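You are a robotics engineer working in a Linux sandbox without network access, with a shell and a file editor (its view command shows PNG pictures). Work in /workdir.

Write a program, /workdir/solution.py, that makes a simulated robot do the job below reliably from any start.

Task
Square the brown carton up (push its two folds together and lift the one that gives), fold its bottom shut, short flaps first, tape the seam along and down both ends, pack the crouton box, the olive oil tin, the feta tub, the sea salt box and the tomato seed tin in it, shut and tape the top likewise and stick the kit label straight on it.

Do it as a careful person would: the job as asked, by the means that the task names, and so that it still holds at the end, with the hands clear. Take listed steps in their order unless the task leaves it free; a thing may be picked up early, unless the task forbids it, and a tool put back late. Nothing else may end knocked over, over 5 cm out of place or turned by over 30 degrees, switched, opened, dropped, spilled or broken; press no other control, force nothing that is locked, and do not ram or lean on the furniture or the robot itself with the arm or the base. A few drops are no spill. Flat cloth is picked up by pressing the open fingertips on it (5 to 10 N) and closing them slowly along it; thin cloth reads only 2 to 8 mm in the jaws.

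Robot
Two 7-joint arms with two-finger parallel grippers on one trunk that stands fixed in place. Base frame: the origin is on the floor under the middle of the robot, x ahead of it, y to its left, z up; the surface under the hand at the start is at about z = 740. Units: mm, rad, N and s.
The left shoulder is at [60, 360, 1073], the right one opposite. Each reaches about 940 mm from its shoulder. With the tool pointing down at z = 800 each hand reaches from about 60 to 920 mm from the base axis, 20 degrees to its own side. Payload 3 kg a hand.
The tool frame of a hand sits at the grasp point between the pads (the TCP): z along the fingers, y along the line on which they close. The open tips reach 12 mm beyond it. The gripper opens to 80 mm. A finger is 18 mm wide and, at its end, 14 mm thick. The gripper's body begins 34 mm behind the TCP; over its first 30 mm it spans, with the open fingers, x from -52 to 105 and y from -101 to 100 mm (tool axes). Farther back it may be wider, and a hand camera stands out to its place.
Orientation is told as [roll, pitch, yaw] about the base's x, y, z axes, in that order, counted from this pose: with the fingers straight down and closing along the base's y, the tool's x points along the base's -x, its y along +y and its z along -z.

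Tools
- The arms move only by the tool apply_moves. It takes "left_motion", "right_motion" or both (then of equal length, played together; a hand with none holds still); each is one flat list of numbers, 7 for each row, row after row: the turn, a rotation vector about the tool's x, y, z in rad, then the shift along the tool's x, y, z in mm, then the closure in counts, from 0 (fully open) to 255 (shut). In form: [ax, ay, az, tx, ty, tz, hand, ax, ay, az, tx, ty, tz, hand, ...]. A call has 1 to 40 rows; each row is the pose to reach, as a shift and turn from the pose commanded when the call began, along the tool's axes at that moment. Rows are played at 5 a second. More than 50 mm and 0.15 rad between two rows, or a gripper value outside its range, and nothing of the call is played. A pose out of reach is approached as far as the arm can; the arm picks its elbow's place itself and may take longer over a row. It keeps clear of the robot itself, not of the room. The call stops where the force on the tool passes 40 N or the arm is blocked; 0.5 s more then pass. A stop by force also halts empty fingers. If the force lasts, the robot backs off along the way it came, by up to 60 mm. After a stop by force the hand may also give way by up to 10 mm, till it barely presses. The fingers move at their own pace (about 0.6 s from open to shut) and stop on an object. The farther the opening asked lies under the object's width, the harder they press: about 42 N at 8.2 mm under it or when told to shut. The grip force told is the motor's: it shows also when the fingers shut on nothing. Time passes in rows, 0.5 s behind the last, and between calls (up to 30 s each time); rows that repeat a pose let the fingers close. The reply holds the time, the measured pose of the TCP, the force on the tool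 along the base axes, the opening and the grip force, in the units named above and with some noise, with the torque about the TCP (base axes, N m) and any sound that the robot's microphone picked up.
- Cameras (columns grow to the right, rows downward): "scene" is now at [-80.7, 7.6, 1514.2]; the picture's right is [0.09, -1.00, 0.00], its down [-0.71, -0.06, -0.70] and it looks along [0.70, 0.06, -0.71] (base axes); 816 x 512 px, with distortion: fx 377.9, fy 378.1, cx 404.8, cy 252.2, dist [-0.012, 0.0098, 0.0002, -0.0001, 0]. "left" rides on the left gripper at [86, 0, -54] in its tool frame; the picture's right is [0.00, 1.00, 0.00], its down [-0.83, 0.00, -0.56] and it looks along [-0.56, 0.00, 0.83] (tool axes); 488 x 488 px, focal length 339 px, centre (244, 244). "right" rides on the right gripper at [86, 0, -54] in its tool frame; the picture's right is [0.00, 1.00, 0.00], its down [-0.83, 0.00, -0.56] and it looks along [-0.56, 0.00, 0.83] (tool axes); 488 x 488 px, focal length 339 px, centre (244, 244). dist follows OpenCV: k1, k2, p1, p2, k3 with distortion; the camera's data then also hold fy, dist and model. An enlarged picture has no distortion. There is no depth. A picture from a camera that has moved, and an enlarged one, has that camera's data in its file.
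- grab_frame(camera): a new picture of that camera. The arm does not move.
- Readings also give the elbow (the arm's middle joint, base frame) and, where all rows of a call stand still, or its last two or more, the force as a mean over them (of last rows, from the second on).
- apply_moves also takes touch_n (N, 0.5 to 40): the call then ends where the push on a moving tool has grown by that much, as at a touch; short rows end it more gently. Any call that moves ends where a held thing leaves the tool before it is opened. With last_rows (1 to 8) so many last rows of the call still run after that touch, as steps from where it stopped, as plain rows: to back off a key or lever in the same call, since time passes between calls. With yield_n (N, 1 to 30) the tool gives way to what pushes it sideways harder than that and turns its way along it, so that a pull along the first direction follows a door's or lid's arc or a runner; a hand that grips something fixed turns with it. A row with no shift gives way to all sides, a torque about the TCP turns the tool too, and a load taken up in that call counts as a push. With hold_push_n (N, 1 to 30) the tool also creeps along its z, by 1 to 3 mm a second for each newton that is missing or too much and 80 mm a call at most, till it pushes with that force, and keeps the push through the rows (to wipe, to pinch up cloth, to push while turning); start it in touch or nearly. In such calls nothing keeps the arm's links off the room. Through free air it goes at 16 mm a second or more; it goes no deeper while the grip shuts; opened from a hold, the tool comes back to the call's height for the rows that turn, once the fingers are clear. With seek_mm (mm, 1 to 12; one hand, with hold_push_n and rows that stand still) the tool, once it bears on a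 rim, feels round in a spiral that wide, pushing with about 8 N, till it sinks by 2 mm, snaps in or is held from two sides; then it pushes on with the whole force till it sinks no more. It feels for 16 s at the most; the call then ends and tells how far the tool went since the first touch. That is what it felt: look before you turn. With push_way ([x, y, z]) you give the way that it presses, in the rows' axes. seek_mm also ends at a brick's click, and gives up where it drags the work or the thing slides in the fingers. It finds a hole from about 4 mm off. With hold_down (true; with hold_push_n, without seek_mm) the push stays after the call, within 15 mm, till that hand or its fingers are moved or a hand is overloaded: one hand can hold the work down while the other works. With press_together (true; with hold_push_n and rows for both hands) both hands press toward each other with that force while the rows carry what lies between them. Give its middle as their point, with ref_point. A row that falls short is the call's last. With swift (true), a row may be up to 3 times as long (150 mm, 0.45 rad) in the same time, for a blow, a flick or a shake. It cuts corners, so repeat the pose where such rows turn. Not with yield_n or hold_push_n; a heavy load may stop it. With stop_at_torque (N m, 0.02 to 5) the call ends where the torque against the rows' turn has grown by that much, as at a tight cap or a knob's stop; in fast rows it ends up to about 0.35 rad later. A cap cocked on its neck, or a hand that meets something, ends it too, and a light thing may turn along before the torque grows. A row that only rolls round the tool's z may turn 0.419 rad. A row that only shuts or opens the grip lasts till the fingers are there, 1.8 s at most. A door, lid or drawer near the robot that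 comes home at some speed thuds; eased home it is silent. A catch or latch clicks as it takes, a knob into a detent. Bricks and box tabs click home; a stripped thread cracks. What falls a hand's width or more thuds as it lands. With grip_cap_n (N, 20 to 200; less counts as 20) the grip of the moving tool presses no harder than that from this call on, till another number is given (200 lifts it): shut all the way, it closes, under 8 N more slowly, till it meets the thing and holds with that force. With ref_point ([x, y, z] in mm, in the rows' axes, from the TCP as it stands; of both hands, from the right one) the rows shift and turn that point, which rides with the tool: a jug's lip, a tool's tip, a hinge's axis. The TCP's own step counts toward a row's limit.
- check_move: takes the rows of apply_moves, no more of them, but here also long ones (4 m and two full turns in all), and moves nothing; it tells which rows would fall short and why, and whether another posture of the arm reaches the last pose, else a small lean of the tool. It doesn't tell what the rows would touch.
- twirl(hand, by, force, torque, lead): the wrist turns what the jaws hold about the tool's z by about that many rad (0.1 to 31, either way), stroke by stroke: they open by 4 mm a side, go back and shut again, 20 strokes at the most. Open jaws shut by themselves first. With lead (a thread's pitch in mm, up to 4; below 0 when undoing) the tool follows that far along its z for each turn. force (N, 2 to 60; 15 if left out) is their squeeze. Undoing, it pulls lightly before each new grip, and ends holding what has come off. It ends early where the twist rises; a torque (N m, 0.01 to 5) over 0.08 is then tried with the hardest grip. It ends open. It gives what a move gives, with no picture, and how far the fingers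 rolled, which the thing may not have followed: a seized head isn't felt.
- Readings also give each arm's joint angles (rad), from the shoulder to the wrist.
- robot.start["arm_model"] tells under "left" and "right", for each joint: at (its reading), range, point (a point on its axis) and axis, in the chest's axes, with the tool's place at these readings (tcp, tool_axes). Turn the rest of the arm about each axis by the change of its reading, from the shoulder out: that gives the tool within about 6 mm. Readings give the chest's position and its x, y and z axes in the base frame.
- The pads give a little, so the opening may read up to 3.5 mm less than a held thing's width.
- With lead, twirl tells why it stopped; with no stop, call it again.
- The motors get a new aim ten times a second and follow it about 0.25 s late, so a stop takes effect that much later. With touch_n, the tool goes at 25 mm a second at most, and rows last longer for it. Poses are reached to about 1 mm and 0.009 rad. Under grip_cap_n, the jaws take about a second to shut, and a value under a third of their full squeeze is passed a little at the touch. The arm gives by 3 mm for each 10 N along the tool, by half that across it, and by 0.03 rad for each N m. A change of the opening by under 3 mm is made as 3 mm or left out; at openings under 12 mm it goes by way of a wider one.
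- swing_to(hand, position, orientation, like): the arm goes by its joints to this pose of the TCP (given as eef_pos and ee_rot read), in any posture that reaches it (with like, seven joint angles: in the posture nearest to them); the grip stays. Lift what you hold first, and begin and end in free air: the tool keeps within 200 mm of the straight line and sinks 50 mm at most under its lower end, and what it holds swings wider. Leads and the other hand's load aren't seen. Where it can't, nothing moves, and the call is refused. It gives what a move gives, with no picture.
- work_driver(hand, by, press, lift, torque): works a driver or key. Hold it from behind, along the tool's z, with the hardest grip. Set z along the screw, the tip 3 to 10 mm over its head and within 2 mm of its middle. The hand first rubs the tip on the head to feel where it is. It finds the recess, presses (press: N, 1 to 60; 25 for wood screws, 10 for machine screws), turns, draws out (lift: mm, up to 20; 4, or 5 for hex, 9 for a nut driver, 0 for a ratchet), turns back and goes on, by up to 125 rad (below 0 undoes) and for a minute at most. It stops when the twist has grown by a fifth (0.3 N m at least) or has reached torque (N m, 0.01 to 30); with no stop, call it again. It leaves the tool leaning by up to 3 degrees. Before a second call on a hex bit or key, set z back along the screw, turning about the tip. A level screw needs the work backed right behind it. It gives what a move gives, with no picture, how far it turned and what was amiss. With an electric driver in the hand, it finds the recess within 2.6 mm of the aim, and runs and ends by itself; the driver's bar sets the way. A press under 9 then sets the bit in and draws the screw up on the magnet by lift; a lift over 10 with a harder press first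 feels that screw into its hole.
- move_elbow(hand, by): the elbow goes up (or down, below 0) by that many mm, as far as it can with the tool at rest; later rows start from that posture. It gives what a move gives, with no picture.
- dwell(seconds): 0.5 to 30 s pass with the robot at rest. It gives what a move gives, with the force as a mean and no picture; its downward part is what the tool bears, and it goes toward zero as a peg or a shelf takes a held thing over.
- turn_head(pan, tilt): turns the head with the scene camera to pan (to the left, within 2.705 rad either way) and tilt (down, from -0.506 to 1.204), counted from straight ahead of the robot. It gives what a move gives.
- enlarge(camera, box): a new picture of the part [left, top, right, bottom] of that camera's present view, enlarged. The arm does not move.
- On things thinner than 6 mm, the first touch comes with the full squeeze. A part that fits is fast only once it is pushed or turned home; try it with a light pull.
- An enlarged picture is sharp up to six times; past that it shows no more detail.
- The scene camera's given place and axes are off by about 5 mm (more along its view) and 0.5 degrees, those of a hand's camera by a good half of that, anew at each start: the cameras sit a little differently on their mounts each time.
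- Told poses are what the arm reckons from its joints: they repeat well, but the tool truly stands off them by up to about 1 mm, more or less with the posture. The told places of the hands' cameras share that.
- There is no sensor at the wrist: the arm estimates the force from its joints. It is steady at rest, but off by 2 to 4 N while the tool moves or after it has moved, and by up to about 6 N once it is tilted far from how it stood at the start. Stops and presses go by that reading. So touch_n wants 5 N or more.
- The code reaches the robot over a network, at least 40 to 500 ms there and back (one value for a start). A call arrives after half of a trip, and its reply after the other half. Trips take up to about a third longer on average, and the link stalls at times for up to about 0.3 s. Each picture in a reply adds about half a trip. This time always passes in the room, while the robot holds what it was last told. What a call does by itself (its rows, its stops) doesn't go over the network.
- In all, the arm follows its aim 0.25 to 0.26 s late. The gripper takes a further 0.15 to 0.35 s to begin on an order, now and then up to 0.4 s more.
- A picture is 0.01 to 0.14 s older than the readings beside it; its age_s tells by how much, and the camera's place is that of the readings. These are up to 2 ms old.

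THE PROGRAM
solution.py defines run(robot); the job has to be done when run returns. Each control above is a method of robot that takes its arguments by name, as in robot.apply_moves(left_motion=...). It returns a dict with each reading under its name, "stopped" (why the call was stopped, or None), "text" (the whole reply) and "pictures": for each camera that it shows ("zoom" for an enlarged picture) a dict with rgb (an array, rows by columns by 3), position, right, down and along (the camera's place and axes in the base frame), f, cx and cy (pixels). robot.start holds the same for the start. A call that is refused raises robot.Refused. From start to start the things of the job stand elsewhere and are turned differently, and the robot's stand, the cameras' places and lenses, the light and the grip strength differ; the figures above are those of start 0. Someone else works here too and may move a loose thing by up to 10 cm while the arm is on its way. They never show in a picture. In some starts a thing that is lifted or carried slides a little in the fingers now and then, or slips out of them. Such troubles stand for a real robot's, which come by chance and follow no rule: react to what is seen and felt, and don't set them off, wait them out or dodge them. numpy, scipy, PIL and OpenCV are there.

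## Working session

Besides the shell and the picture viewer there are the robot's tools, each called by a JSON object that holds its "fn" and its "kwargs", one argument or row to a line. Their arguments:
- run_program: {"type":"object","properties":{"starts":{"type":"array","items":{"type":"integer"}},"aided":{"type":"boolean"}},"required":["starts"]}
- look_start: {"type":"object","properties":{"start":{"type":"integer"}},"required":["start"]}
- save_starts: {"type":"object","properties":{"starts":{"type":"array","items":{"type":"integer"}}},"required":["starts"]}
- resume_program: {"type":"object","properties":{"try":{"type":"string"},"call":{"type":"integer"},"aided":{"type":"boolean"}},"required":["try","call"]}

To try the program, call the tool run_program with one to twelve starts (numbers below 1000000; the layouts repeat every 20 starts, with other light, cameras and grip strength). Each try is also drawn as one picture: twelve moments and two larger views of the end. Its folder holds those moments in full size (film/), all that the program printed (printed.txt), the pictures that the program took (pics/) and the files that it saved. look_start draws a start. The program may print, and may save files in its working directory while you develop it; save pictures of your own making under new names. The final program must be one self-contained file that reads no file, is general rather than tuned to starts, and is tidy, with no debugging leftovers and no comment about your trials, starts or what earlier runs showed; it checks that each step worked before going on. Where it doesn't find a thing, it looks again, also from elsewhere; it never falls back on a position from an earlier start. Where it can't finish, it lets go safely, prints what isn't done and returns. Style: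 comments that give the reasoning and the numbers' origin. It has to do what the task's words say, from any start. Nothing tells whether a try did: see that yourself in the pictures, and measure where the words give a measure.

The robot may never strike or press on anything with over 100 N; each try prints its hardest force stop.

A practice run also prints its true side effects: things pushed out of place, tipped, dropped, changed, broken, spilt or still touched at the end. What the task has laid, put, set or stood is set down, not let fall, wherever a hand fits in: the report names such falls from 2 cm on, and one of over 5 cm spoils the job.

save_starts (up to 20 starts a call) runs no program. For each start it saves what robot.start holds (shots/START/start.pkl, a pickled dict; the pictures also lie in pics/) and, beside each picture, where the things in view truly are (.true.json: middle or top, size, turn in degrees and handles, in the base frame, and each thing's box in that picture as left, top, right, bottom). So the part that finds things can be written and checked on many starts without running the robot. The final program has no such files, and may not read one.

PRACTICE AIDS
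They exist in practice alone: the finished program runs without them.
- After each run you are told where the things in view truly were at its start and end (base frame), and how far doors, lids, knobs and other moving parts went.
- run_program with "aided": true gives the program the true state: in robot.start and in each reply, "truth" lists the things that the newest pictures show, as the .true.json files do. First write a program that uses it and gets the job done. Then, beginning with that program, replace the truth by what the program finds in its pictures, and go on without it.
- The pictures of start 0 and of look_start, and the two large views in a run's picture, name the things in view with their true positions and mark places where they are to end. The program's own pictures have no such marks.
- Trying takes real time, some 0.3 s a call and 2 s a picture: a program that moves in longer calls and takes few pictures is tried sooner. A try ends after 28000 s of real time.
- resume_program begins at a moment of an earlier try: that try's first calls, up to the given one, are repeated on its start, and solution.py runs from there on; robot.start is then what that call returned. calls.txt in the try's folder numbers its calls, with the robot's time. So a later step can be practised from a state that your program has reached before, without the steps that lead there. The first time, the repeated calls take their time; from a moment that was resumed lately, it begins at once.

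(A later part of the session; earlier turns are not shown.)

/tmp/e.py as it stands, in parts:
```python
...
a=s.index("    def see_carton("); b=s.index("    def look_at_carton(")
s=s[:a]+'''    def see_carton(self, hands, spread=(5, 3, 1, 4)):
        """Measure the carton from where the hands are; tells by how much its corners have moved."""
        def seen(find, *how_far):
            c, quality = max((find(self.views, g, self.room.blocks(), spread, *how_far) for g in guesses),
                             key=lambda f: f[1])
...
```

View /workdir/runs/121_start209/film.png

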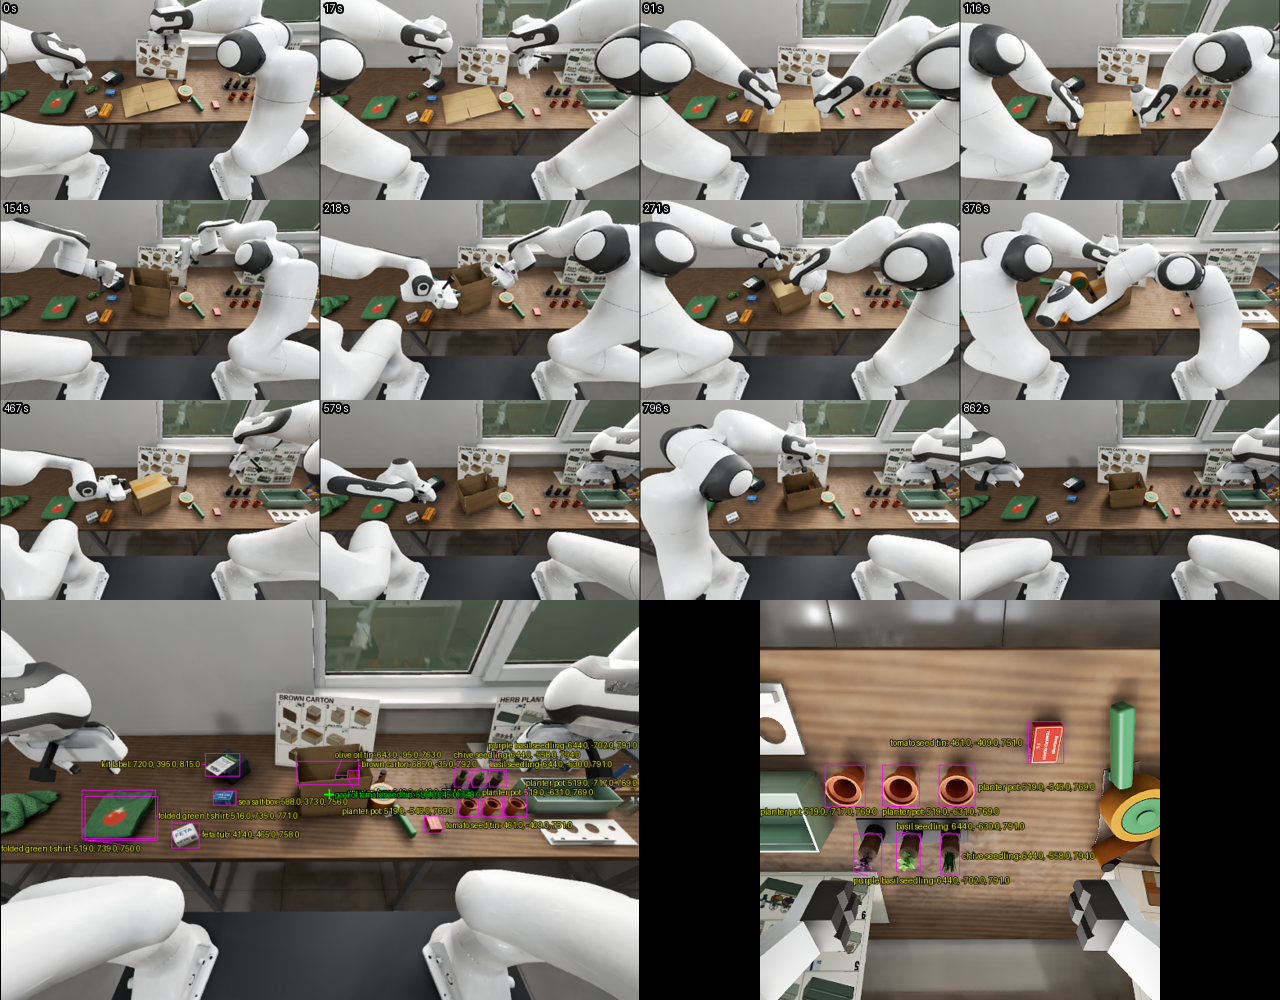

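{"fn": "run_program", "kwargs": {
  "starts": [209,200,201,206],
  "aided": true
}}

```text
start 209: the program ran to its end; ended at 1239 s after 824 calls; force stops 0; side effects: none; picture: runs/122_start209/film.png
truly, at the start (base frame, mm): brown carton middle [529.0, 152.0, 742.0], turned -73.0 degrees; crouton box middle [418.0, 368.0, 760.0], turned -11.0 degrees; brown carton inside top [487.0, 139.0, 828.0], turned -73.0 degrees; olive oil tin middle [629.0, 536.0, 756.0], turned -41.0 degrees; feta tub middle [414.0, 465.0, 758.0], turned -56.0 degrees; sea salt box middle [588.0, 373.0, 756.0], turned 86.0 degrees; tomato seed tin middle [461.0, -409.0, 751.0], turned 2.0 degrees; kit label middle [720.0, 395.0, 815.0], turned -126.0 degrees; leaflet middle [856.0, -26.0, 873.0], turned -99.0 degrees; brown carton back top flap middle [668.0, 17.0, 752.0], turned to 0.0 degrees (shut 90.0, open 0.0); brown carton back wall middle [579.0, -11.0, 752.0], turned to 178.0 degrees (shut 90.0, open 0.0); folded green t-shirt middle [516.0, 735.0, 771.0], turned -89.0 degrees; folded green t-shirt middle [519.0, 739.0, 750.0], turned -91.0 degrees; label feeder middle [741.0, 380.0, 777.0], turned -126.0 degrees; green tape gun middle [537.0, -224.0, 769.0], turned 23.0 degrees; brown carton back bottom flap middle [489.0, -38.0, 752.0], turned to 0.0 degrees (shut 90.0, open 0.0)
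truly, at the end (base frame, mm): brown carton middle [645.0, 69.0, 792.0], turned -63.0 degrees; kit label middle [534.0, 1.0, 845.0], turned -153.0 degrees; planter pot middle [519.0, -545.0, 769.0], turned -90.0 degrees; planter pot middle [519.0, -631.0, 769.0], turned -90.0 degrees; planter pot middle [519.0, -717.0, 769.0], turned -90.0 degrees; folded green t-shirt middle [516.0, 735.0, 771.0], turned -89.0 degrees; chive seedling middle [644.0, -558.0, 794.0], turned -90.0 degrees; basil seedling middle [644.0, -630.0, 791.0], turned -90.0 degrees; folded green t-shirt middle [519.0, 739.0, 750.0], turned -91.0 degrees; purple basil seedling middle [644.0, -702.0, 791.0], turned -90.0 degrees
truly, parts that move: brown carton back top flap turns from 90 (shut) to 0 (open) degrees: 0 at the start, 0 to 90.3 on the way, 90.1 at the end; brown carton back wall turns from 90 (shut) to 0 (open) degrees: 178 at the start, 45 to 178 on the way, 90.1 at the end; brown carton back bottom flap turns from 90 (shut) to 0 (open) degrees: 0 at the start, -0.5 to 90.3 on the way, 90 at the end; brown carton left wall turns from 90 (shut) to 0 (open) degrees: 2 at the start, 2 to 135 on the way, 89.9 at the end; brown carton left bottom flap turns from 90 (shut) to 0 (open) degrees: 0 at the start, 0 to 103.7 on the way, 89.7 at the end; brown carton left top flap turns from 90 (shut) to 0 (open) degrees: 0 at the start, -0.2 to 100.4 on the way, 89.9 at the end; brown carton front bottom flap turns from 90 (shut) to 0 (open) degrees: 0 at the start, -0.3 to 90.3 on the way, 90 at the end; brown carton front top flap turns from 90 (shut) to 0 (open) degrees: 0 at the start, -1.4 to 90.3 on the way, 90.1 at the end
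ALL DONE
calls 817 refused 7 t 1239.0 wall 1389

start 200: the program ran to its end; ended at 1256 s after 688 calls; force stops 0; side effects: none; picture: runs/122_start200/film.png
truly, at the start (base frame, mm): brown carton middle [610.0, 75.0, 742.0], turned -96.0 degrees; crouton box middle [492.0, 321.0, 760.0], turned -22.0 degrees; brown carton inside top [565.0, 79.0, 828.0], turned -96.0 degrees; olive oil tin middle [588.0, 469.0, 756.0], turned -142.0 degrees; feta tub middle [619.0, 350.0, 758.0], turned -17.0 degrees; sea salt box middle [460.0, 483.0, 756.0], turned -13.0 degrees; tomato seed tin middle [615.0, -459.0, 751.0], turned -80.0 degrees; kit label middle [745.0, 386.0, 815.0], turned -123.0 degrees; brown carton back bottom flap middle [499.0, -85.0, 752.0], turned to 0.0 degrees (shut 90.0, open 0.0); brown carton back wall middle [592.0, -94.0, 752.0], turned to 178.0 degrees (shut 90.0, open 0.0); brown carton right bottom flap middle [499.0, -120.0, 745.0], turned to -0.0 degrees (shut 90.0, open 0.0); brown carton front bottom flap middle [516.0, 84.0, 742.0], turned to 0.0 degrees (shut 90.0, open 0.0); brown carton left bottom flap middle [524.0, 119.0, 749.0], turned to 0.0 degrees (shut 90.0, open 0.0); brown carton left wall middle [613.0, 110.0, 749.0], turned to 2.0 degrees (shut 90.0, open 0.0); brown carton back top flap middle [686.0, -104.0, 752.0], turned to 0.0 degrees (shut 90.0, open 0.0); brown carton front top flap middle [703.0, 65.0, 742.0], turned to 0.0 degrees (shut 90.0, open 0.0)
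truly, at the end (base frame, mm): brown carton middle [667.0, 43.0, 792.0], turned -65.0 degrees; kit label middle [554.0, -14.0, 845.0], turned -155.0 degrees; planter pot middle [569.0, -595.0, 769.0], turned -90.0 degrees; folded green t-shirt middle [566.0, 685.0, 771.0], turned -89.0 degrees; planter pot middle [569.0, -681.0, 769.0], turned -90.0 degrees; folded green t-shirt middle [569.0, 689.0, 750.0], turned -91.0 degrees; planter pot middle [569.0, -767.0, 769.0], turned -90.0 degrees; chive seedling middle [694.0, -608.0, 794.0], turned -90.0 degrees
truly, parts that move: brown carton back bottom flap turns from 90 (shut) to 0 (open) degrees: 0 at the start, -0.8 to 90.3 on the way, 90 at the end; brown carton back wall turns from 90 (shut) to 0 (open) degrees: 178 at the start, 45 to 178 on the way, 90.1 at the end; brown carton right bottom flap turns from 90 (shut) to 0 (open) degrees: -0 at the start, -0.2 to 101.1 on the way, 89.7 at the end; brown carton front bottom flap turns from 90 (shut) to 0 (open) degrees: 0 at the start, -0.6 to 90.3 on the way, 90 at the end; brown carton left bottom flap turns from 90 (shut) to 0 (open) degrees: 0 at the start, -0.2 to 98.3 on the way, 89.7 at the end; brown carton left wall turns from 90 (shut) to 0 (open) degrees: 2 at the start, 2 to 135 on the way, 89.9 at the end; brown carton back top flap turns from 90 (shut) to 0 (open) degrees: 0 at the start, 0 to 90.3 on the way, 90.1 at the end; brown carton front top flap turns from 90 (shut) to 0 (open) degrees: 0 at the start, -1.5 to 90.3 on the way, 90.1 at the end
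ALL DONE
calls 682 refused 6 t 1256.2 wall 1425

start 201: the program ran to its end; ended at 1102 s after 716 calls; force stops 0; side effects: none; picture: runs/122_start201/film.png
truly, at the start (base frame, mm): brown carton middle [510.0, 135.0, 742.0], turned -79.0 degrees; crouton box middle [338.0, 300.0, 760.0], turned -90.0 degrees; brown carton inside top [467.0, 126.0, 828.0], turned -79.0 degrees; olive oil tin middle [407.0, 422.0, 756.0], turned 167.0 degrees; feta tub middle [436.0, 326.0, 758.0], turned 173.0 degrees; sea salt box middle [518.0, 467.0, 756.0], turned 128.0 degrees; tomato seed tin middle [408.0, -481.0, 751.0], turned 133.0 degrees; kit label middle [631.0, 371.0, 815.0], turned -110.0 degrees; brown carton back bottom flap middle [451.0, -50.0, 752.0], turned to 0.0 degrees (shut 90.0, open 0.0); brown carton back wall middle [543.0, -32.0, 752.0], turned to 178.0 degrees (shut 90.0, open 0.0); brown carton front bottom flap middle [418.0, 117.0, 742.0], turned to 0.0 degrees (shut 90.0, open 0.0); folded green t-shirt middle [466.0, 685.0, 771.0], turned -89.0 degrees; brown carton left bottom flap middle [415.0, 152.0, 749.0], turned to 0.0 degrees (shut 90.0, open 0.0); label feeder middle [655.0, 362.0, 777.0], turned -110.0 degrees; green tape gun middle [466.0, -285.0, 769.0], turned 5.0 degrees; brown carton back top flap middle [635.0, -14.0, 752.0], turned to 0.0 degrees (shut 90.0, open 0.0)
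truly, at the end (base frame, mm): brown carton middle [650.0, 22.0, 792.0], turned -69.0 degrees; kit label middle [535.0, -37.0, 845.0], turned -159.0 degrees; planter pot middle [469.0, -595.0, 769.0], turned -90.0 degrees; folded green t-shirt middle [466.0, 685.0, 771.0], turned -89.0 degrees; planter pot middle [469.0, -681.0, 769.0], turned -90.0 degrees; chive seedling middle [594.0, -608.0, 794.0], turned -90.0 degrees; folded green t-shirt middle [469.0, 689.0, 750.0], turned -91.0 degrees; basil seedling middle [594.0, -680.0, 791.0], turned -90.0 degrees; planter pot middle [469.0, -767.0, 769.0], turned -90.0 degrees; purple basil seedling middle [594.0, -752.0, 791.0], turned -90.0 degrees; green tape gun middle [467.0, -285.0, 769.0], turned 6.0 degrees; seedling holder middle [594.0, -680.0, 754.0], turned -90.0 degrees
truly, parts that move: brown carton back bottom flap turns from 90 (shut) to 0 (open) degrees: 0 at the start, -0.4 to 90.3 on the way, 90 at the end; brown carton back wall turns from 90 (shut) to 0 (open) degrees: 178 at the start, 45 to 178 on the way, 90.1 at the end; brown carton front bottom flap turns from 90 (shut) to 0 (open) degrees: 0 at the start, -0.1 to 90.3 on the way, 90 at the end; brown carton left bottom flap turns from 90 (shut) to 0 (open) degrees: 0 at the start, 0 to 101.7 on the way, 89.7 at the end; brown carton back top flap turns from 90 (shut) to 0 (open) degrees: 0 at the start, 0 to 90.3 on the way, 90.1 at the end; brown carton left wall turns from 90 (shut) to 0 (open) degrees: 2 at the start, 2 to 135 on the way, 89.9 at the end; brown carton left top flap turns from 90 (shut) to 0 (open) degrees: 0 at the start, 0 to 100.3 on the way, 89.9 at the end; brown carton right bottom flap turns from 90 (shut) to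 0 (open) degrees: -0 at the start, -0 to 100.2 on the way, 89.7 at the end
ALL DONE
calls 704 refused 12 t 1101.5 wall 1314

start 206: the program ran to its end; ended at 1274 s after 799 calls; force stops 0; side effects: none; picture: runs/122_start206/film.png
truly, at the start (base frame, mm): brown carton middle [439.0, 71.0, 742.0], turned -76.0 degrees; crouton box middle [488.0, 268.0, 760.0], turned 18.0 degrees; brown carton inside top [395.0, 61.0, 828.0], turned -76.0 degrees; olive oil tin middle [455.0, 386.0, 756.0], turned 98.0 degrees; feta tub middle [560.0, 429.0, 758.0], turned 161.0 degrees; sea salt box middle [661.0, 157.0, 756.0], turned -101.0 degrees; tomato seed tin middle [422.0, -479.0, 751.0], turned -116.0 degrees; kit label middle [695.0, 320.0, 815.0], turned -115.0 degrees; brown carton back wall middle [478.0, -94.0, 752.0], turned to 178.0 degrees (shut 90.0, open 0.0); brown carton back top flap middle [570.0, -72.0, 752.0], turned to 0.0 degrees (shut 90.0, open 0.0); brown carton back bottom flap middle [387.0, -116.0, 752.0], turned to 0.0 degrees (shut 90.0, open 0.0); brown carton front top flap middle [530.0, 93.0, 742.0], turned to 0.0 degrees (shut 90.0, open 0.0); brown carton left wall middle [430.0, 105.0, 749.0], turned to 2.0 degrees (shut 90.0, open 0.0); brown carton left top flap middle [518.0, 126.0, 749.0], turned to 0.0 degrees (shut 90.0, open 0.0); brown carton front bottom flap middle [347.0, 49.0, 742.0], turned to 0.0 degrees (shut 90.0, open 0.0); brown carton left bottom flap middle [343.0, 84.0, 749.0], turned to 0.0 degrees (shut 90.0, open 0.0)
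truly, at the end (base frame, mm): brown carton middle [609.0, 5.0, 792.0], turned -64.0 degrees; kit label middle [497.0, -59.0, 845.0], turned -154.0 degrees; folded green t-shirt middle [516.0, 635.0, 771.0], turned -89.0 degrees; planter pot middle [519.0, -645.0, 769.0], turned -90.0 degrees; folded green t-shirt middle [519.0, 640.0, 750.0], turned -91.0 degrees; planter pot middle [519.0, -731.0, 769.0], turned -90.0 degrees; chive seedling middle [644.0, -658.0, 794.0], turned -90.0 degrees; basil seedling middle [644.0, -730.0, 791.0], turned -90.0 degrees
truly, parts that move: brown carton back wall turns from 90 (shut) to 0 (open) degrees: 178 at the start, 45 to 178 on the way, 90.1 at the end; brown carton back top flap turns from 90 (shut) to 0 (open) degrees: 0 at the start, 0 to 90.3 on the way, 90.1 at the end; brown carton back bottom flap turns from 90 (shut) to 0 (open) degrees: 0 at the start, -0.1 to 90.3 on the way, 90 at the end; brown carton front top flap turns from 90 (shut) to 0 (open) degrees: 0 at the start, -1.6 to 90.3 on the way, 90.1 at the end; brown carton left wall turns from 90 (shut) to 0 (open) degrees: 2 at the start, 2 to 135 on the way, 89.9 at the end; brown carton left top flap turns from 90 (shut) to 0 (open) degrees: 0 at the start, 0 to 98.9 on the way, 89.9 at the end; brown carton front bottom flap turns from 90 (shut) to 0 (open) degrees: 0 at the start, -0.2 to 90.3 on the way, 90 at the end; brown carton left bottom flap turns from 90 (shut) to 0 (open) degrees: 0 at the start, 0 to 100.9 on the way, 89.7 at the end
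ALL DONE
calls 791 refused 8 t 1273.8 wall 1437
```

```bash
cd /workdir && ls runs/121_start209; for s in 200 201 202 203 204 205 206 207 208 209; do echo -n "$s dwell: "; grep dwell runs/121_start$s/calls.txt | awk '{printf "%s@%s ", $1,$2}'; echo; done; grep -v "apply_moves\|swing_to\|grab_frame\|enlarge\|dwell" runs/121_start201/calls.txt | head; awk '$2>560' runs/121_start209/calls.txt | awk '{printf "%s:%s:%s ", $1,$2,substr($4,1,4)}' | fold -w 220; ls runs/121_start209/pics | grep png | awk -F_ '$1>330' | tr '\n' ' '
```

```text
calls.txt
film
film.png
pics
printed.txt
solution.py
200 dwell: 169@330.4 574@1054.3 727@1312.5 770@1381.9 786@1411.0 890@1582.1 907@1612.1 966@1706.7 
201 dwell: 
202 dwell: 
203 dwell: 
204 dwell: 169@346.3 
205 dwell: 
206 dwell: 186@327.4 261@439.5 786@1272.7 
207 dwell: 
208 dwell: 
209 dwell: 366@576.9 430@653.6 563@851.6 
2 4.7 s turn_head
355:560.9:swin 356:562.7:swin 357:564.5:swin 358:566.0:appl 359:566.7:appl 360:566.7:grab 361:568.0:appl 362:569.7:appl 363:572.3:appl 364:573.4:appl 365:574.8:appl 366:576.9:dwel 367:578.6:appl 368:581.2:appl 369:582.9:
appl 370:584.7:swin 371:586.4:swin 372:588.2:swin 373:589.9:swin 374:591.7:swin 375:593.1:appl 376:593.2:grab 377:594.5:appl 378:594.6:grab 379:594.7:enla 380:596.4:appl 381:597.9:swin 382:599.6:swin 383:600.6:appl 384:6
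01.7:swin 385:602.7:appl 386:602.7:enla 387:602.8:enla 388:602.9:enla 389:603.0:grab 390:603.0:grab 391:605.3:swin 392:606.2:appl 393:606.3:enla 394:607.9:swin 395:609.5:swin 396:611.1:swin 397:612.0:appl 398:612.0:grab 
399:613.5:swin 400:614.9:swin 401:615.9:appl 402:615.9:grab 403:617.4:swin 404:618.9:swin 405:619.8:appl 406:619.8:grab 407:621.3:swin 408:622.8:swin 409:623.7:appl 410:623.8:grab 411:625.3:swin 412:626.8:swin 413:627.8:
appl 414:630.0:swin 415:631.8:swin 416:633.5:swin 417:634.4:appl 418:635.1:appl 419:635.2:grab 420:636.4:appl 421:638.1:appl 422:640.5:appl 423:641.6:appl 424:643.0:appl 425:644.9:swin 426:646.7:swin 427:648.5:swin 428:6
50.2:swin 429:651.5:swin 430:653.6:dwel 431:655.3:appl 432:657.9:appl 433:658.8:appl 434:660.0:swin 435:661.4:appl 436:661.5:grab 437:662.8:appl 438:662.9:grab 439:662.9:enla 440:665.6:swin 441:667.0:appl 442:669.5:appl 
443:670.9:appl 444:672.2:appl 445:673.4:appl 446:675.5:appl 447:679.4:appl 448:680.5:swin 449:682.0:appl 450:682.0:grab 451:683.4:appl 452:683.4:grab 453:683.5:enla 454:685.3:swin 455:686.2:appl 456:688.8:appl 457:690.1:
appl 458:691.4:appl 459:692.8:appl 460:694.9:appl 461:698.1:appl 462:699.1:swin 463:700.6:appl 464:700.6:grab 465:702.0:appl 466:702.0:grab 467:702.1:enla 468:704.0:swin 469:705.5:appl 470:708.1:appl 471:709.4:appl 472:7
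10.7:appl 473:711.9:appl 474:714.0:appl 475:717.2:appl 476:718.1:swin 477:719.1:appl 478:719.1:grab 479:720.5:appl 480:720.5:grab 481:720.6:enla 482:723.6:swin 483:725.4:swin 484:726.6:swin 485:728.0:appl 486:728.8:appl 
487:728.8:grab 488:730.3:appl 489:732.0:appl 490:734.5:appl 491:735.7:appl 492:737.0:appl 493:740.0:swin 494:741.5:swin 495:743.4:swin 496:745.9:swin 497:746.8:appl 498:746.9:grab 499:747.0:enla 500:748.6:appl 501:753.1:
appl 502:754.5:appl 503:756.1:appl 504:757.4:appl 505:759.5:appl 506:760.9:appl 507:764.4:appl 508:766.5:appl 509:769.6:appl 510:770.8:swin 511:771.8:appl 512:771.8:grab 513:773.2:appl 514:773.2:grab 515:773.3:enla 516:7
75.6:swin 517:777.3:swin 518:778.9:swin 519:780.4:appl 520:783.2:appl 521:784.5:appl 522:785.8:appl 523:787.1:appl 524:791.2:appl 525:792.6:appl 526:795.7:appl 527:796.8:swin 528:797.7:appl 529:797.8:grab 530:799.1:appl 
531:799.2:grab 532:799.2:enla 533:800.9:swin 534:802.4:appl 535:804.5:appl 536:805.8:appl 537:807.2:appl 538:810.8:appl 539:814.9:appl 540:816.3:appl 541:819.4:appl 542:820.4:swin 543:821.8:appl 544:821.9:grab 545:823.2:
appl 546:823.3:grab 547:823.4:enla 548:824.9:swin 549:826.3:appl 550:828.1:appl 551:829.4:appl 552:830.8:appl 553:836.5:appl 554:840.6:appl 555:842.0:appl 556:845.1:appl 557:846.1:swin 558:847.5:appl 559:847.6:grab 560:8
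49.0:appl 561:849.0:grab 562:849.1:enla 563:851.6:dwel 564:854.2:appl 565:855.1:appl 566:856.8:swin 567:859.1:swin 568:860.8:appl 569:861.5:swin 570:862.5:appl 331_left.png 332_right.png 333_zoom.png 351_left.png 352_right.png 353_zoom.png 375_left.png 376_right.png 377_zoom.png 386_left.png 401_left.png 418_left.png 420_left.png 421_zoom.png 428_zoom.png 429_zoom.png 430_zoom.png 431_left.png 432_right.png 435_zoom.png 441_left.png 445_left.png 449_left.png 453_left.png 462_left.png 480_left.png 482_left.png 483_zoom.png 495_left.png 497_left.png 498_zoom.png 509_left.png 511_left.png 512_zoom.png 524_left.png 526_left.png 527_zoom.png 533_left.png 544_left.png 545_zoom.png 559_left.png 561_left.png 562_zoom.png 577_left.png 579_left.png 580_zoom.png 592_left.png 594_left.png 595_zoom.png 608_left.png 610_left.png 611_zoom.png 
```

```bash
cd /workdir && ./py - <<'EOF'
import cv2,numpy as np
ks=['480_left','482_left','495_left','497_left','511_left','526_left','544_left','559_left','561_left','579_left','594_left','610_left']
T=[]
for k in ks:
    im=cv2.imread(f'/workdir/runs/121_start209/pics/{k}.png'); im=cv2.resize(im,(330,330),interpolation=cv2.INTER_AREA); cv2.putText(im,k,(5,20),0,0.6,(0,255,255),2); T.append(im)
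cv2.imwrite('/tmp/a.png',np.vstack([np.hstack(T[i:i+4]) for i in (0,4,8)]))
EOF
grep -n "def inside" -A14 src/40_steps.py; grep -n "def reaching_in" -A10 src/40_steps.py; grep -n "LOWEST =\|CARRY_LEVEL =\|^SHORT\|^LONG\|^CARD\|^FLAP\|^WALL\|^HAND_BOXES" -A1 src/*.py
```

```text
200:    def inside(self, y, z, opening, lean=0):
201-        """A hand in the open carton. It is 157 deep with its camera and fits only at x = 26."""
202-        return self.at((26, y, z - self.origin[2])), self.frame @ rx(lean) @ DOWN, opening
203-
204-    def reaching_in(self, level, end):
205-        """The way of a hand into the carton, with the leans that it needs there for a thing that goes to an end."""
206-        return ([self.inside(0, CARRY_LEVEL, 0), self.inside(0, level, 0)]
207-                + [self.inside(end * 20, level, 0, end * 9), self.inside(-end * 26, LOWEST, 0, -end * 10)] * abs(end))
208-
209-    def label(self, laid, up=0, opening=0, away=0):
210-        """The left hand as it rolls the label out over the near flap and half of the tape."""
211-        r = axes((0, -cos(62), -sin(62)), X)
212-        return self.step((np.array([-42, laid - 57, 7.5 + up]) - r[:, 2] * (109.5 - laid + away), r, opening))
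213-
214-
204:    def reaching_in(self, level, end):
205-        """The way of a hand into the carton, with the leans that it needs there for a thing that goes to an end."""
206-        return ([self.inside(0, CARRY_LEVEL, 0), self.inside(0, level, 0)]
207-                + [self.inside(end * 20, level, 0, end * 9), self.inside(-end * 26, LOWEST, 0, -end * 10)] * abs(end))
208-
209-    def label(self, laid, up=0, opening=0, away=0):
210-        """The left hand as it rolls the label out over the near flap and half of the tape."""
211-        r = axes((0, -cos(62), -sin(62)), X)
212-        return self.step((np.array([-42, laid - 57, 7.5 + up]) - r[:, 2] * (109.5 - laid + away), r, opening))
213-
214-
src/10_arm.py:15:HAND_BOXES = [Box((0, 0, -71), np.eye(3), (44, 202, 74)),      # body
src/10_arm.py-16-              Box((-41, 0, -61), np.eye(3), (22, 34, 38)),     # the black box on its back
--
src/40_steps.py:9:CARD, LONG, SHORT, FLAP = 3.5, 240, 170, 87
src/40_steps.py-10-END, FLANK = LONG / 2 + CARD, SHORT / 2 + CARD  # the outer faces, from the middle
--
src/40_steps.py:12:CARRY_LEVEL = TABLE + 270  # with the grasp point here, the goods pass over the open flaps
src/40_steps.py:13:LOWEST = TABLE + 44  # with it any lower in the carton, the wrist would sit on them
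src/40_steps.py-14-CREASED, SHUT = (48, 48, 86, 86), (90, 90, 90, 90)  # the flaps as they spring back, and under the tape
```

View /tmp/a.png

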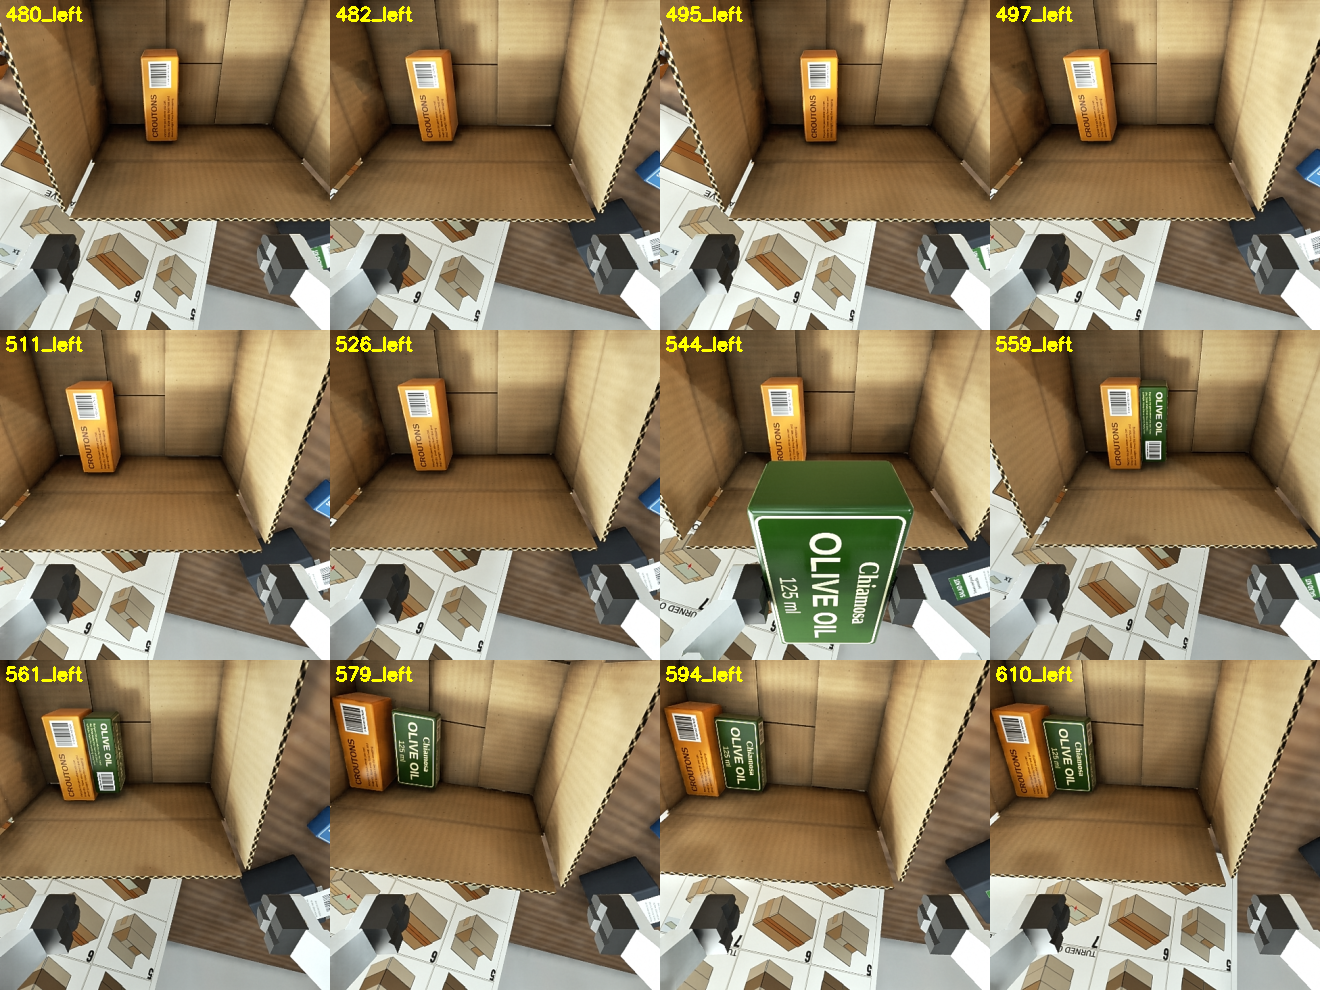

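```bash
cd /workdir && for f in runs/*/log.txt; do awk -v f=$(echo $f | cut -d/ -f2) '/^# AGAIN (put_in|set_aside).*held thing/ {print f, prev2 " || " substr(prev,1,110); n=1} {prev2=substr(prev,1,0); prev=$0} n&&/^# packed/ {print "       ->", $0; n=0}' $f; done | cut -c1-200 | tail -70; ls runs/*/log.txt | wc -l; grep -l "ALL DONE" runs/*/printed.txt | wc -l
```

```text
076_start1  || 386 move<ease<lift<pick<put_in<attempt<pack<attempt t818.8 l:516 469 910 F -0 0 1 o41 r:380 -540 1100 F -0 -1 
       -> # packed sea salt box 20 2 796 -0 32 true 115 481 756 114 0
081_start22  || 386 move<pick<put_in<attempt<pack<attempt t696.6 l:371 395 787 F 1 -2 1 o42 r:380 -540 1100 F -2 -0 -2 o80 STO
       -> # packed olive oil tin False true 23 373 756 -134 0
081_start27  || 421 swing<travel<go<come_to_carton<lower_in<put_in<attempt<pack<attempt t751.2 l:632 472 922 F 0 -2 3 o36 r:38
       -> # packed feta tub False true 227 303 758 -188 0
081_start39  || 456 move<ease<lift<pick<put_in<attempt<pack<attempt t825.5 l:475 464 910 F 1 1 1 o32 r:380 -540 1101 F -0 -1 1
       -> # packed sea salt box False true 33 452 756 -126 0
081_start39  || 515 move<pick<put_in<attempt<pack<attempt t914.2 l:380 540 1100 F 0 2 2 o80 r:441 -364 776 F -2 -1 1 o37 STOP 
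       -> # packed tomato seed tin False true -338 -290 751 -7 0
084_start22  || 406 move<ease<lift<pick<put_in<attempt<pack<attempt t736.8 l:471 443 911 F 2 -1 -1 o44 r:381 -540 1100 F -2 1 
       -> # packed feta tub False true 78 469 758 20 0
084_start22  || 515 move<ease<lift<pick<put_in<attempt<pack<attempt t910.0 l:380 539 1100 F -0 0 -1 o80 r:443 -480 910 F -3 0 
       -> # packed tomato seed tin False true -314 -373 761 -19 90
099_start42  || 456 move<pick<put_in<attempt<pack<attempt t780.6 l:428 320 787 F -1 -0 -0 o35 r:380 -540 1100 F 0 0 2 o80 STOP
       -> # packed sea salt box False true -15 368 756 -125 0
109_start1  || 477 move<ease<lift<pick<put_in<attempt<pack<attempt t878.4 l:337 300 900 F 0 0 1 o43 r:380 -540 1100 F -1 -0 1
       -> # packed crouton box 75 -84 772 89 54 true -54 375 760 -129 0
109_start1  || 611 swing<travel<go<come_to_carton<lower_in<put_in<attempt<pack<attempt t1106.0 l:486 339 988 F -1 -0 2 o38 r:
       -> # packed feta tub False true 104 352 758 140 0
110_start13  || 35 move<ease<lift<pick<set_aside<attempt<clear_for<make_room<square_up<attempt t68.4 l:374 188 910 F -2 -0 -0 
       -> # packed crouton box 25 91 765 2 40 true 25 90 767 -180 0
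118_start130  || 369 move<pick<put_in<attempt<pack<attempt t607.4 l:643 163 795 F 0 0 -4 o42 r:380 -540 1100 F -0 0 -0 o80 STOP
       -> # packed crouton box False true 150 196 760 -190 0
118_start130  || 519 swing<travel<go<come_to_carton<lower_in<put_in<attempt<pack<attempt t833.1 l:618 212 934 F 1 -2 -1 o29 r:3
       -> # packed sea salt box False true 155 260 756 23 0
118_start136  || 311 move<ease<lift<pick<put_in<attempt<pack<attempt t587.0 l:519 271 910 F -1 -0 -1 o44 r:379 -541 1099 F 0 0 
       -> # packed crouton box False true 8 269 760 -3 0
118_start138  || 411 move<ease<lift<pick<put_in<attempt<pack<attempt t671.8 l:658 318 910 F 1 2 -1 o40 r:380 -540 1100 F 0 0 -2
       -> # packed feta tub False true 187 238 758 -51 0
122_start206  || 418 swing<travel<go<come_to_carton<lower_in<put_in<attempt<pack<attempt t707.4 l:571 395 920 F -1 -0 2 o36 r:3
       -> # packed feta tub False true 227 396 758 132 0
122_start209  || 430 move<ease<lift<pick<put_in<attempt<pack<attempt t679.9 l:413 467 908 F 1 0 -0 o32 r:380 -540 1100 F 2 -0 -
       -> # packed feta tub False true 42 460 758 -64 0
164
53
```

```bash
cd /workdir && sed -n 1,40p src/10_arm.py; cat src/20_move.py
```

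```text
# ---------------------------------------------------------------------------------------------
# The arms' geometry. It is that of the right arm with all joints at 0, as the arm model of the
# robot tells it; the left arm is its mirror image. Joint angles are in rad.

LIMITS = np.array([[-2.86, 2.86], [-1.73, 1.73], [-2.86, 2.86], [0.1, 3.04], [-2.86, 2.86], [-0.58, 3.12],
                   [-3.65, 2.08]])
EASY = np.array([0.3, 0.2, 0.1, 2.0, 0, 1.2, 0])  # elbow up, forearm not twisted
SHOULDER = np.array([60, -360, 1073.0])
UPPER_ARM, FOREARM, WRIST = np.array([[82.5, 0, 316], [-82.5, 0, 384], [-88, 0, 207.1]])
MIRROR = {'left': np.diag([1.0, -1, 1]), 'right': np.eye(3)}

# The hand in its tool axes, as the robot's description and the pictures show it.
HAND_BOXES = [Box((0, 0, -71), np.eye(3), (44, 202, 74)),      # body
              Box((-41, 0, -61), np.eye(3), (22, 34, 38)),     # the black box on its back
              Box((89, 0, -63), np.eye(3), (32, 32, 34)),      # camera
              Box((48, 0, -66), np.eye(3), (52, 16, 20))]      # the camera's stalk
HAND_BALLS = np.array([[0, 0, -5, 22], [0, 40, -15, 27], [0, -40, -15, 27], [0, 72, -70, 46], [0, -72, -70, 46],
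                       [-5, 0, -68, 52], [89, 0, -63, 28]], float)


def skin(box, pitch=14):
    """Points on the faces of a block."""
    p = np.stack(np.meshgrid(*[np.linspace(-1, 1, int(2 * h / pitch) + 2) for h in box.half]), -1).reshape(-1, 3)
    return box.at(p[np.abs(p).max(1) == 1] * box.half)


HAND_SKIN = np.concatenate([skin(b) for b in HAND_BOXES])


def finger(opening, side):
    """A finger is 18 wide; it is 14 thick at its tip and flares to 26."""
    return np.array([(x, side * (opening / 2 + y * thick), z) for z, thick in ((12, 14), (-6, 20), (-25, 26), (-34, 26))
                     for x in (-9, 9) for y in (0, 1)])


def hand_points(step):
    p, r, opening = step
    return p + np.concatenate([HAND_SKIN, finger(opening, 1), finger(opening, -1)]) @ r.T


# ---------------------------------------------------------------------------------------------
# Moving

FAST, SLOW, CREEP = 45, 11, 3  # mm a row. A knock rises by about 5 N for each mm a row.
NO_LOAD = np.zeros((0, 4))


class Stopped(Exception):
    """A move did not get to its end."""


def shifted(step, by, opening=None):
    return step[0] + by, step[1], step[2] if opening is None else opening


def back(step, by, opening=None):
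    """The step drawn back along the fingers."""
    return shifted(step, -by * step[1][:, 2], opening)


def between(a, b, part):
    return a[0] + (b[0] - a[0]) * part, a[1] @ rotmat(rotvec(a[1].T @ b[1]) * part), b[2]


def distance(a, b):
    """Shift (mm) and turn (rad) between two poses."""
    return norm(b[0] - a[0]), norm(rotvec(a[1].T @ b[1]))


def filled(paths, pace, turning=None):
    """Paths of equal length with steps put in, so that none is longer than the pace."""
    turning = turning or min(0.14, max(0.05, pace / 130))
    out = [[p[0]] for p in paths]
    for i in range(1, len(paths[0])):
        n = max(int(np.ceil(max(s / pace, t / turning, 1e-3))) for s, t in (distance(p[i - 1], p[i]) for p in paths))
        for o, p in zip(out, paths):
            o += [between(p[i - 1], p[i], k / n) for k in range(1, n + 1)]
    return out


class Arms:
    """Keeps each hand's aim, as rows are counted from it, and the last readings."""

    def __init__(self, robot):
        self.robot, self.reading = robot, robot.start
        self.aim = {h: (*self.pose(h), 80) for h in HANDS}
        self.load = {h: NO_LOAD for h in HANDS}
        self.width = {}  # the opening with which a hand took what it holds
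        self.heard = ''

    def pose(self, hand):
        turned = Rotation.from_euler('xyz', self.reading[hand + '_ee_rot']).as_matrix()
        return np.array(self.reading[hand + '_eef_pos'], float), turned @ DOWN

    def joints(self, hand):
        return np.array(self.reading[hand + '_joint angles'], float)

    def force(self, hand):
        return np.array(self.reading[hand + '_ft_force'], float)

    def opening(self, hand):
        return self.reading[hand + '_opening']

    def balls(self, hand):
        return all_balls(self.joints(hand), hand, self.load[hand])

    def anchor(self, *hands):
        """Count from where a free hand really is; that takes out its sag and its lag."""
        for h in hands:
            self.aim[h] = (*self.pose(h), self.aim[h][2])

    def take(self, reply):
        self.reading = reply
        self.heard += ' '.join(t for t in reply['text'].split('\n') if t.startswith('heard'))

    def trouble(self):
        """Why the last call was stopped, or None. A thing can also slip out between two calls."""
        empty = [h for h, width in self.width.items() if self.opening(h) < width - 8]
        return f'({empty[0]} hand): the held thing left the tool' if empty else self.reading['stopped']

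    def rows(self, hand, steps):
        p0, r0, _ = self.aim[hand]
        return [float(v) for p, r, opening in steps
                for v in (*rotvec(r0.T @ r), *(r0.T @ (p - p0)), round(255 * (1 - opening / 80)))]

    def move(self, pace=SLOW, rest=1, touch=None, cap=None, **paths):
        """Take one hand or both through their steps. With touch, tells whether a touch ended it."""
        hands = list(paths)
        steps = filled([[self.aim[h]] + list(paths[h]) for h in hands], pace)
        steps = [s[1:] + s[-1:] * rest for s in steps]
        options = {k: v for k, v in (('touch_n', touch), ('grip_cap_n', cap)) if v}
        for i in range(0, len(steps[0]), 40):
            part = {h: s[i:i + 40] for h, s in zip(hands, steps)}
            self.take(self.robot.apply_moves(**{h + '_motion': self.rows(h, s) for h, s in part.items()}, **options))
            self.aim.update({h: s[-1] for h, s in part.items()})
            why = self.trouble()
            if not why and any(np.greater(distance(self.pose(h), self.aim[h]), (16, 0.12)).any() for h in hands):
                why = 'out of reach'
            if why:
                self.anchor(*hands)
                if touch and 'as much as was asked' in why:
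                    return True
                raise Stopped(why)
        return False

    def jaws(self, cap=None, rest=3, **openings):
        for last in (False, True):  # the jolt of jaws that meet a thing can stop the call
            try:
                return self.move(rest=rest, cap=cap, **{h: [shifted(self.aim[h], 0, o)] for h, o in openings.items()})
            except Stopped as why:
                if last or 'passed its limit' not in str(why):
                    raise

    def press(self, force, reach, rest=None, **ways):
        """Feel forward, each hand along its way, till it pushes with the force; False if none is met.

        The arms give by about 0.3 mm for each newton. rest: the forces that were read in free air.
        """
        rest, gone = rest or {h: self.force(h) for h in ways}, dict.fromkeys(ways, 0.0)
        for _ in range(25):
            lack = {h: force + (self.force(h) - rest[h]) @ way for h, way in ways.items()}
            if all(-0.5 * force < miss < 0.15 * force for miss in lack.values()):
                return True
            if max(gone.values()) > reach:
                break
            step = {h: np.clip(0.28 * miss, -3, 3) for h, miss in lack.items()}
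            gone = {h: gone[h] + step[h] for h in ways}
            try:
                self.move(CREEP, **{h: [shifted(self.aim[h], step[h] * way)] for h, way in ways.items()})
            except Stopped as why:  # a fingertip's edge can jolt as it meets a thing; that leaves no load behind
                if 'passed its limit' not in str(why) or any(norm(self.force(h) - rest[h]) > 10 for h in ways):
                    raise
        return False

    def nudge(self, pace=SLOW, **shifts):
        self.move(pace, **{h: [shifted(self.aim[h], by)] for h, by in shifts.items()})

    def ease(self, pace=SLOW, **paths):
        """Move in free air as far as it goes: the steps need not be reached."""
        for hand, path in paths.items():
            try:
                self.move(pace, **{hand: path})
            except Stopped as why:
                if 'left the tool' in str(why):
                    raise

    def lift(self, level, *hands):
        self.ease(FAST, **{h: [shifted(self.aim[h], Z * (level - self.aim[h][0][2]))] for h in hands
                           if self.aim[h][0][2] < level})

    def swing(self, hand, goal):
        """Go to a posture. swing_to takes only ways on which the tool goes nearly straight, so go in legs.

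        Nor does it fold the elbow as far as plain rows do; there they take over.
        """
        at = self.joints(hand)
        todo = list(np.linspace(at, goal, int(np.abs(goal - at).max() / 0.9) + 2)[1:])
        while todo:
            p, r = tool_pose(todo[0], hand)
            try:
                self.take(self.robot.swing_to(hand=hand, position=p.tolist(), like=todo[0].tolist(),
                                              orientation=Rotation.from_matrix(r @ DOWN).as_euler('xyz').tolist()))
            except self.robot.Refused:
                if np.abs(todo[0] - at).max() > 0.2:
                    todo.insert(0, (at + todo[0]) / 2)
                    continue
                if max(at[3], todo[0][3]) < 2.8:
                    return False
                self.ease(25, **{hand: [(p, r, self.aim[hand][2])]})
            self.anchor(hand)
            if self.trouble():
                raise Stopped(self.trouble())
            at = todo.pop(0)
        return True

    def travel(self, hand, path, boxes, alone, aside):
        """Go to the path's first step, round the blocks, in a posture that suits the whole path.

        alone: the other arm stays where it is while this one is on the path.
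        aside: the elbow is to be no further in than the shoulder, so that the head sees past it.
        """
        other = self.balls(OTHER[hand])
        q, margin, _ = follow(filled([path], 60, 0.25)[0], hand, boxes, other if alone else None)
        if margin.max(initial=-1) < -0.2:
            raise Stopped(f'no posture of the {hand} arm fits')

        def gap(q):
            return ball_gap(*all_balls(q, hand, self.load[hand]), boxes, other)

        worth = posture_worth(q, np.minimum(margin, gap(q) / 50 + 0.1))
        if aside:
            worth -= 0.005 * np.maximum(0, arm_balls(q, 'right')[:, 3:5, 1].mean(1) - SHOULDER[1])
        goal = q[(worth - 0.04 * norm(q - self.joints(hand))).argmax()]
        for need in (30, 55, 80, 15):  # where the robot refuses a way, it wants more room from itself
            way = route(self.joints(hand), goal, gap, need)
            if way and all(self.swing(hand, corner) for corner in way[1:]):
                break
        else:
            if norm(self.joints(hand) - goal) > 0.5:
                raise Stopped(f'no free way for the {hand} arm')
        self.move(**{hand: [path[0]]})
        self.anchor(hand)
```

```bash
cd /workdir && ./py - <<'EOF'
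import glob,re
for f in sorted(glob.glob('/workdir/runs/1[012]*/calls.txt')):
    run=f.split('/')[-2]
    if run[:3] not in('100','104','113','114','121','118','122'): continue
    L=[l.split() for l in open(f) if l[0].isdigit()]
    for i,l in enumerate(L):
        if l[3]=='dwell':
            j=i-1
            while j>0 and L[j][3] not in('grab_frame','enlarge'): j-=1
            print(run,l[0],''.join(x[3][0] for x in L[j:i]),'%.0f s'%(float(L[i-1][1])-float(L[j][1])), 'of',len(L))
EOF
./py - <<'EOF'
import cv2,numpy as np
ks=['386_left','431_left','441_left','462_left']
T=[]
for k in ks:
    im=cv2.imread(f'/workdir/runs/121_start209/pics/{k}.png'); im=cv2.resize(im,(330,330),interpolation=cv2.INTER_AREA); cv2.putText(im,k,(5,20),0,0.6,(0,255,255),2); T.append(im)
cv2.imwrite('/tmp/a.png',np.hstack(T))
EOF
```

```text
100_start102 184 gaaaa 7 s of 789
100_start104 424 gaaaa 6 s of 778
100_start104 450 gaaaaas 10 s of 778
104_start111 172 gaaaaas 14 s of 246
104_start111 238 g 0 s of 246
104_start112 151 gaaaaasssssas 29 s of 362
104_start112 358 g 0 s of 362
104_start119 430 gaaaaas 13 s of 755
113_start120 408 gaaaaa 8 s of 723
113_start123 505 gaaaaa 9 s of 946
113_start123 850 eaaaaaaaaaaaaaassaaasssaaaaaaaaaaaaaaaaaaaaaaaaaaaaaaassaassssaaa 124 s of 946
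113_start124 325 essa 6 s of 335
113_start124 328 essadaa 12 s of 335
113_start124 329 essadaad 14 s of 335
113_start124 330 essadaadd 16 s of 335
113_start124 331 essadaaddd 18 s of 335
113_start128 234 eaaaaaaaaaaaaaaaassaaassaaaaaaaaaaaaaaaaaaaaaaaaaaaaaaaaassaas 102 s of 523
113_start128 515 g 0 s of 523
114_start124 329 essa 5 s of 339
114_start124 332 essadaa 11 s of 339
114_start124 333 essadaad 13 s of 339
114_start124 334 essadaadd 15 s of 339
114_start124 335 essadaaddd 18 s of 339
118_start130 370 gaaaa 7 s of 1023
118_start130 520 gaaaaas 10 s of 1023
118_start130 694 eaaaaaaaa 11 s of 1023
118_start136 312 gaaaaa 10 s of 461
118_start138 412 gaaaaa 8 s of 788
121_start200 169 gaaaaa 10 s of 1215
121_start200 574 gaaaaas 13 s of 1215
121_start200 727 eaaaaa 10 s of 1215
121_start200 770 gsssssaa 20 s of 1215
121_start200 786 ea 2 s of 1215
121_start200 890 ea 1 s of 1215
121_start200 907 ea 1 s of 1215
121_start200 966 ea 1 s of 1215
121_start204 169 gaaaaa 10 s of 784
121_start206 186 gaaaaassss 18 s of 1009
121_start206 261 essssaaaaaa 18 s of 1009
121_start206 786 gaaaaa 9 s of 1009
121_start209 366 gaaaaa 8 s of 570
121_start209 430 gaaaaasssss 16 s of 570
121_start209 563 e 0 s of 570
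122_start206 419 gaaaaas 10 s of 791
122_start209 431 gaaaaa 8 s of 817
```

View /tmp/a.png

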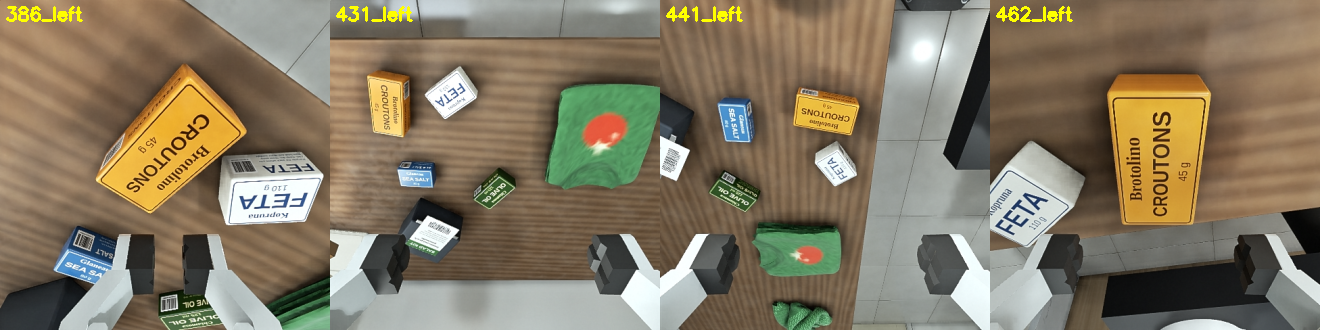

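```bash
cd /workdir && cat dev/proof.py; ./py dev/proof.py 121 0 5 && cp /tmp/a.png /tmp/p1.png; ./py dev/proof.py 121 5 4 && cp /tmp/a.png /tmp/p2.png
```

```text
"""proof.py RUN [first] [count] -> /tmp/a.png: per start: taped bottom (left,right), packed (left), end (left,right,zoom)"""
import sys,glob,json,cv2,numpy as np,re,os
dirs=sorted(glob.glob(f'/workdir/runs/{sys.argv[1]}_start*'),key=lambda d:int(d.split('start')[-1]))
a=int(sys.argv[2]) if len(sys.argv)>2 else 0; n=int(sys.argv[3]) if len(sys.argv)>3 else 5
rows=[];S=210
for d in dirs[a:a+n]:
    fs=sorted(glob.glob(d+'/pics/*.png'),key=lambda f:int(os.path.basename(f).split('_')[0]))
    kinds=[os.path.basename(f)[:-4].split('_')[1] for f in fs]; up,down=[],[]
    for i in range(len(fs)-2):
        if kinds[i:i+3]==['left','right','zoom']:
            J=[json.load(open(f[:-4]+'.json')) for f in fs[i:i+2]]
            P=[np.array(j.get('position') or j.get('pos')) for j in J]
            if abs(np.linalg.norm(P[0]-P[1])-552)<12 and abs(P[0][2]-P[1][2])<5:
                if abs(P[0][2]-1141.5)<5: down.append(fs[i:i+3])
                if abs(P[0][2]-1057.5)<5: up.append(fs[i:i+3])
    def im(f,box=None):
        x=cv2.imread(f)
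        if box: x=x[box[1]:box[3],box[0]:box[2]]
        else:
            h,w=x.shape[:2]; m=int(min(h,w)*.9); x=x[(h-m)//2:(h+m)//2,(w-m)//2:(w+m)//2]
        return cv2.resize(x,(S,S),interpolation=cv2.INTER_AREA)
    B=(104,140,384,420)
    ins=[f for f in fs if 'zoom' not in f and 'scene' not in f and abs(json.load(open(f[:-4]+'.json'))['position'][2]-1064)<2.5 and json.load(open(f[:-4]+'.json'))['along'][0]>0.3]
    end=cv2.imread(sorted(glob.glob(d+'/film/*.png'))[-1])[100:330,150:660]
    r=[im(down[-1][0],B),im(down[-1][1],B),im(ins[-1],(64,90,424,450)),im(up[-1][0],B),im(up[-1][1],B),cv2.resize(end,(S*510//230,S))]
    r=np.hstack(r); cv2.putText(r,d.split('start')[-1]+f' {len(down)}/{len(up)}',(4,18),0,.6,(0,255,255),2); rows.append(r)
cv2.imwrite('/tmp/a.png',np.vstack(rows))
```

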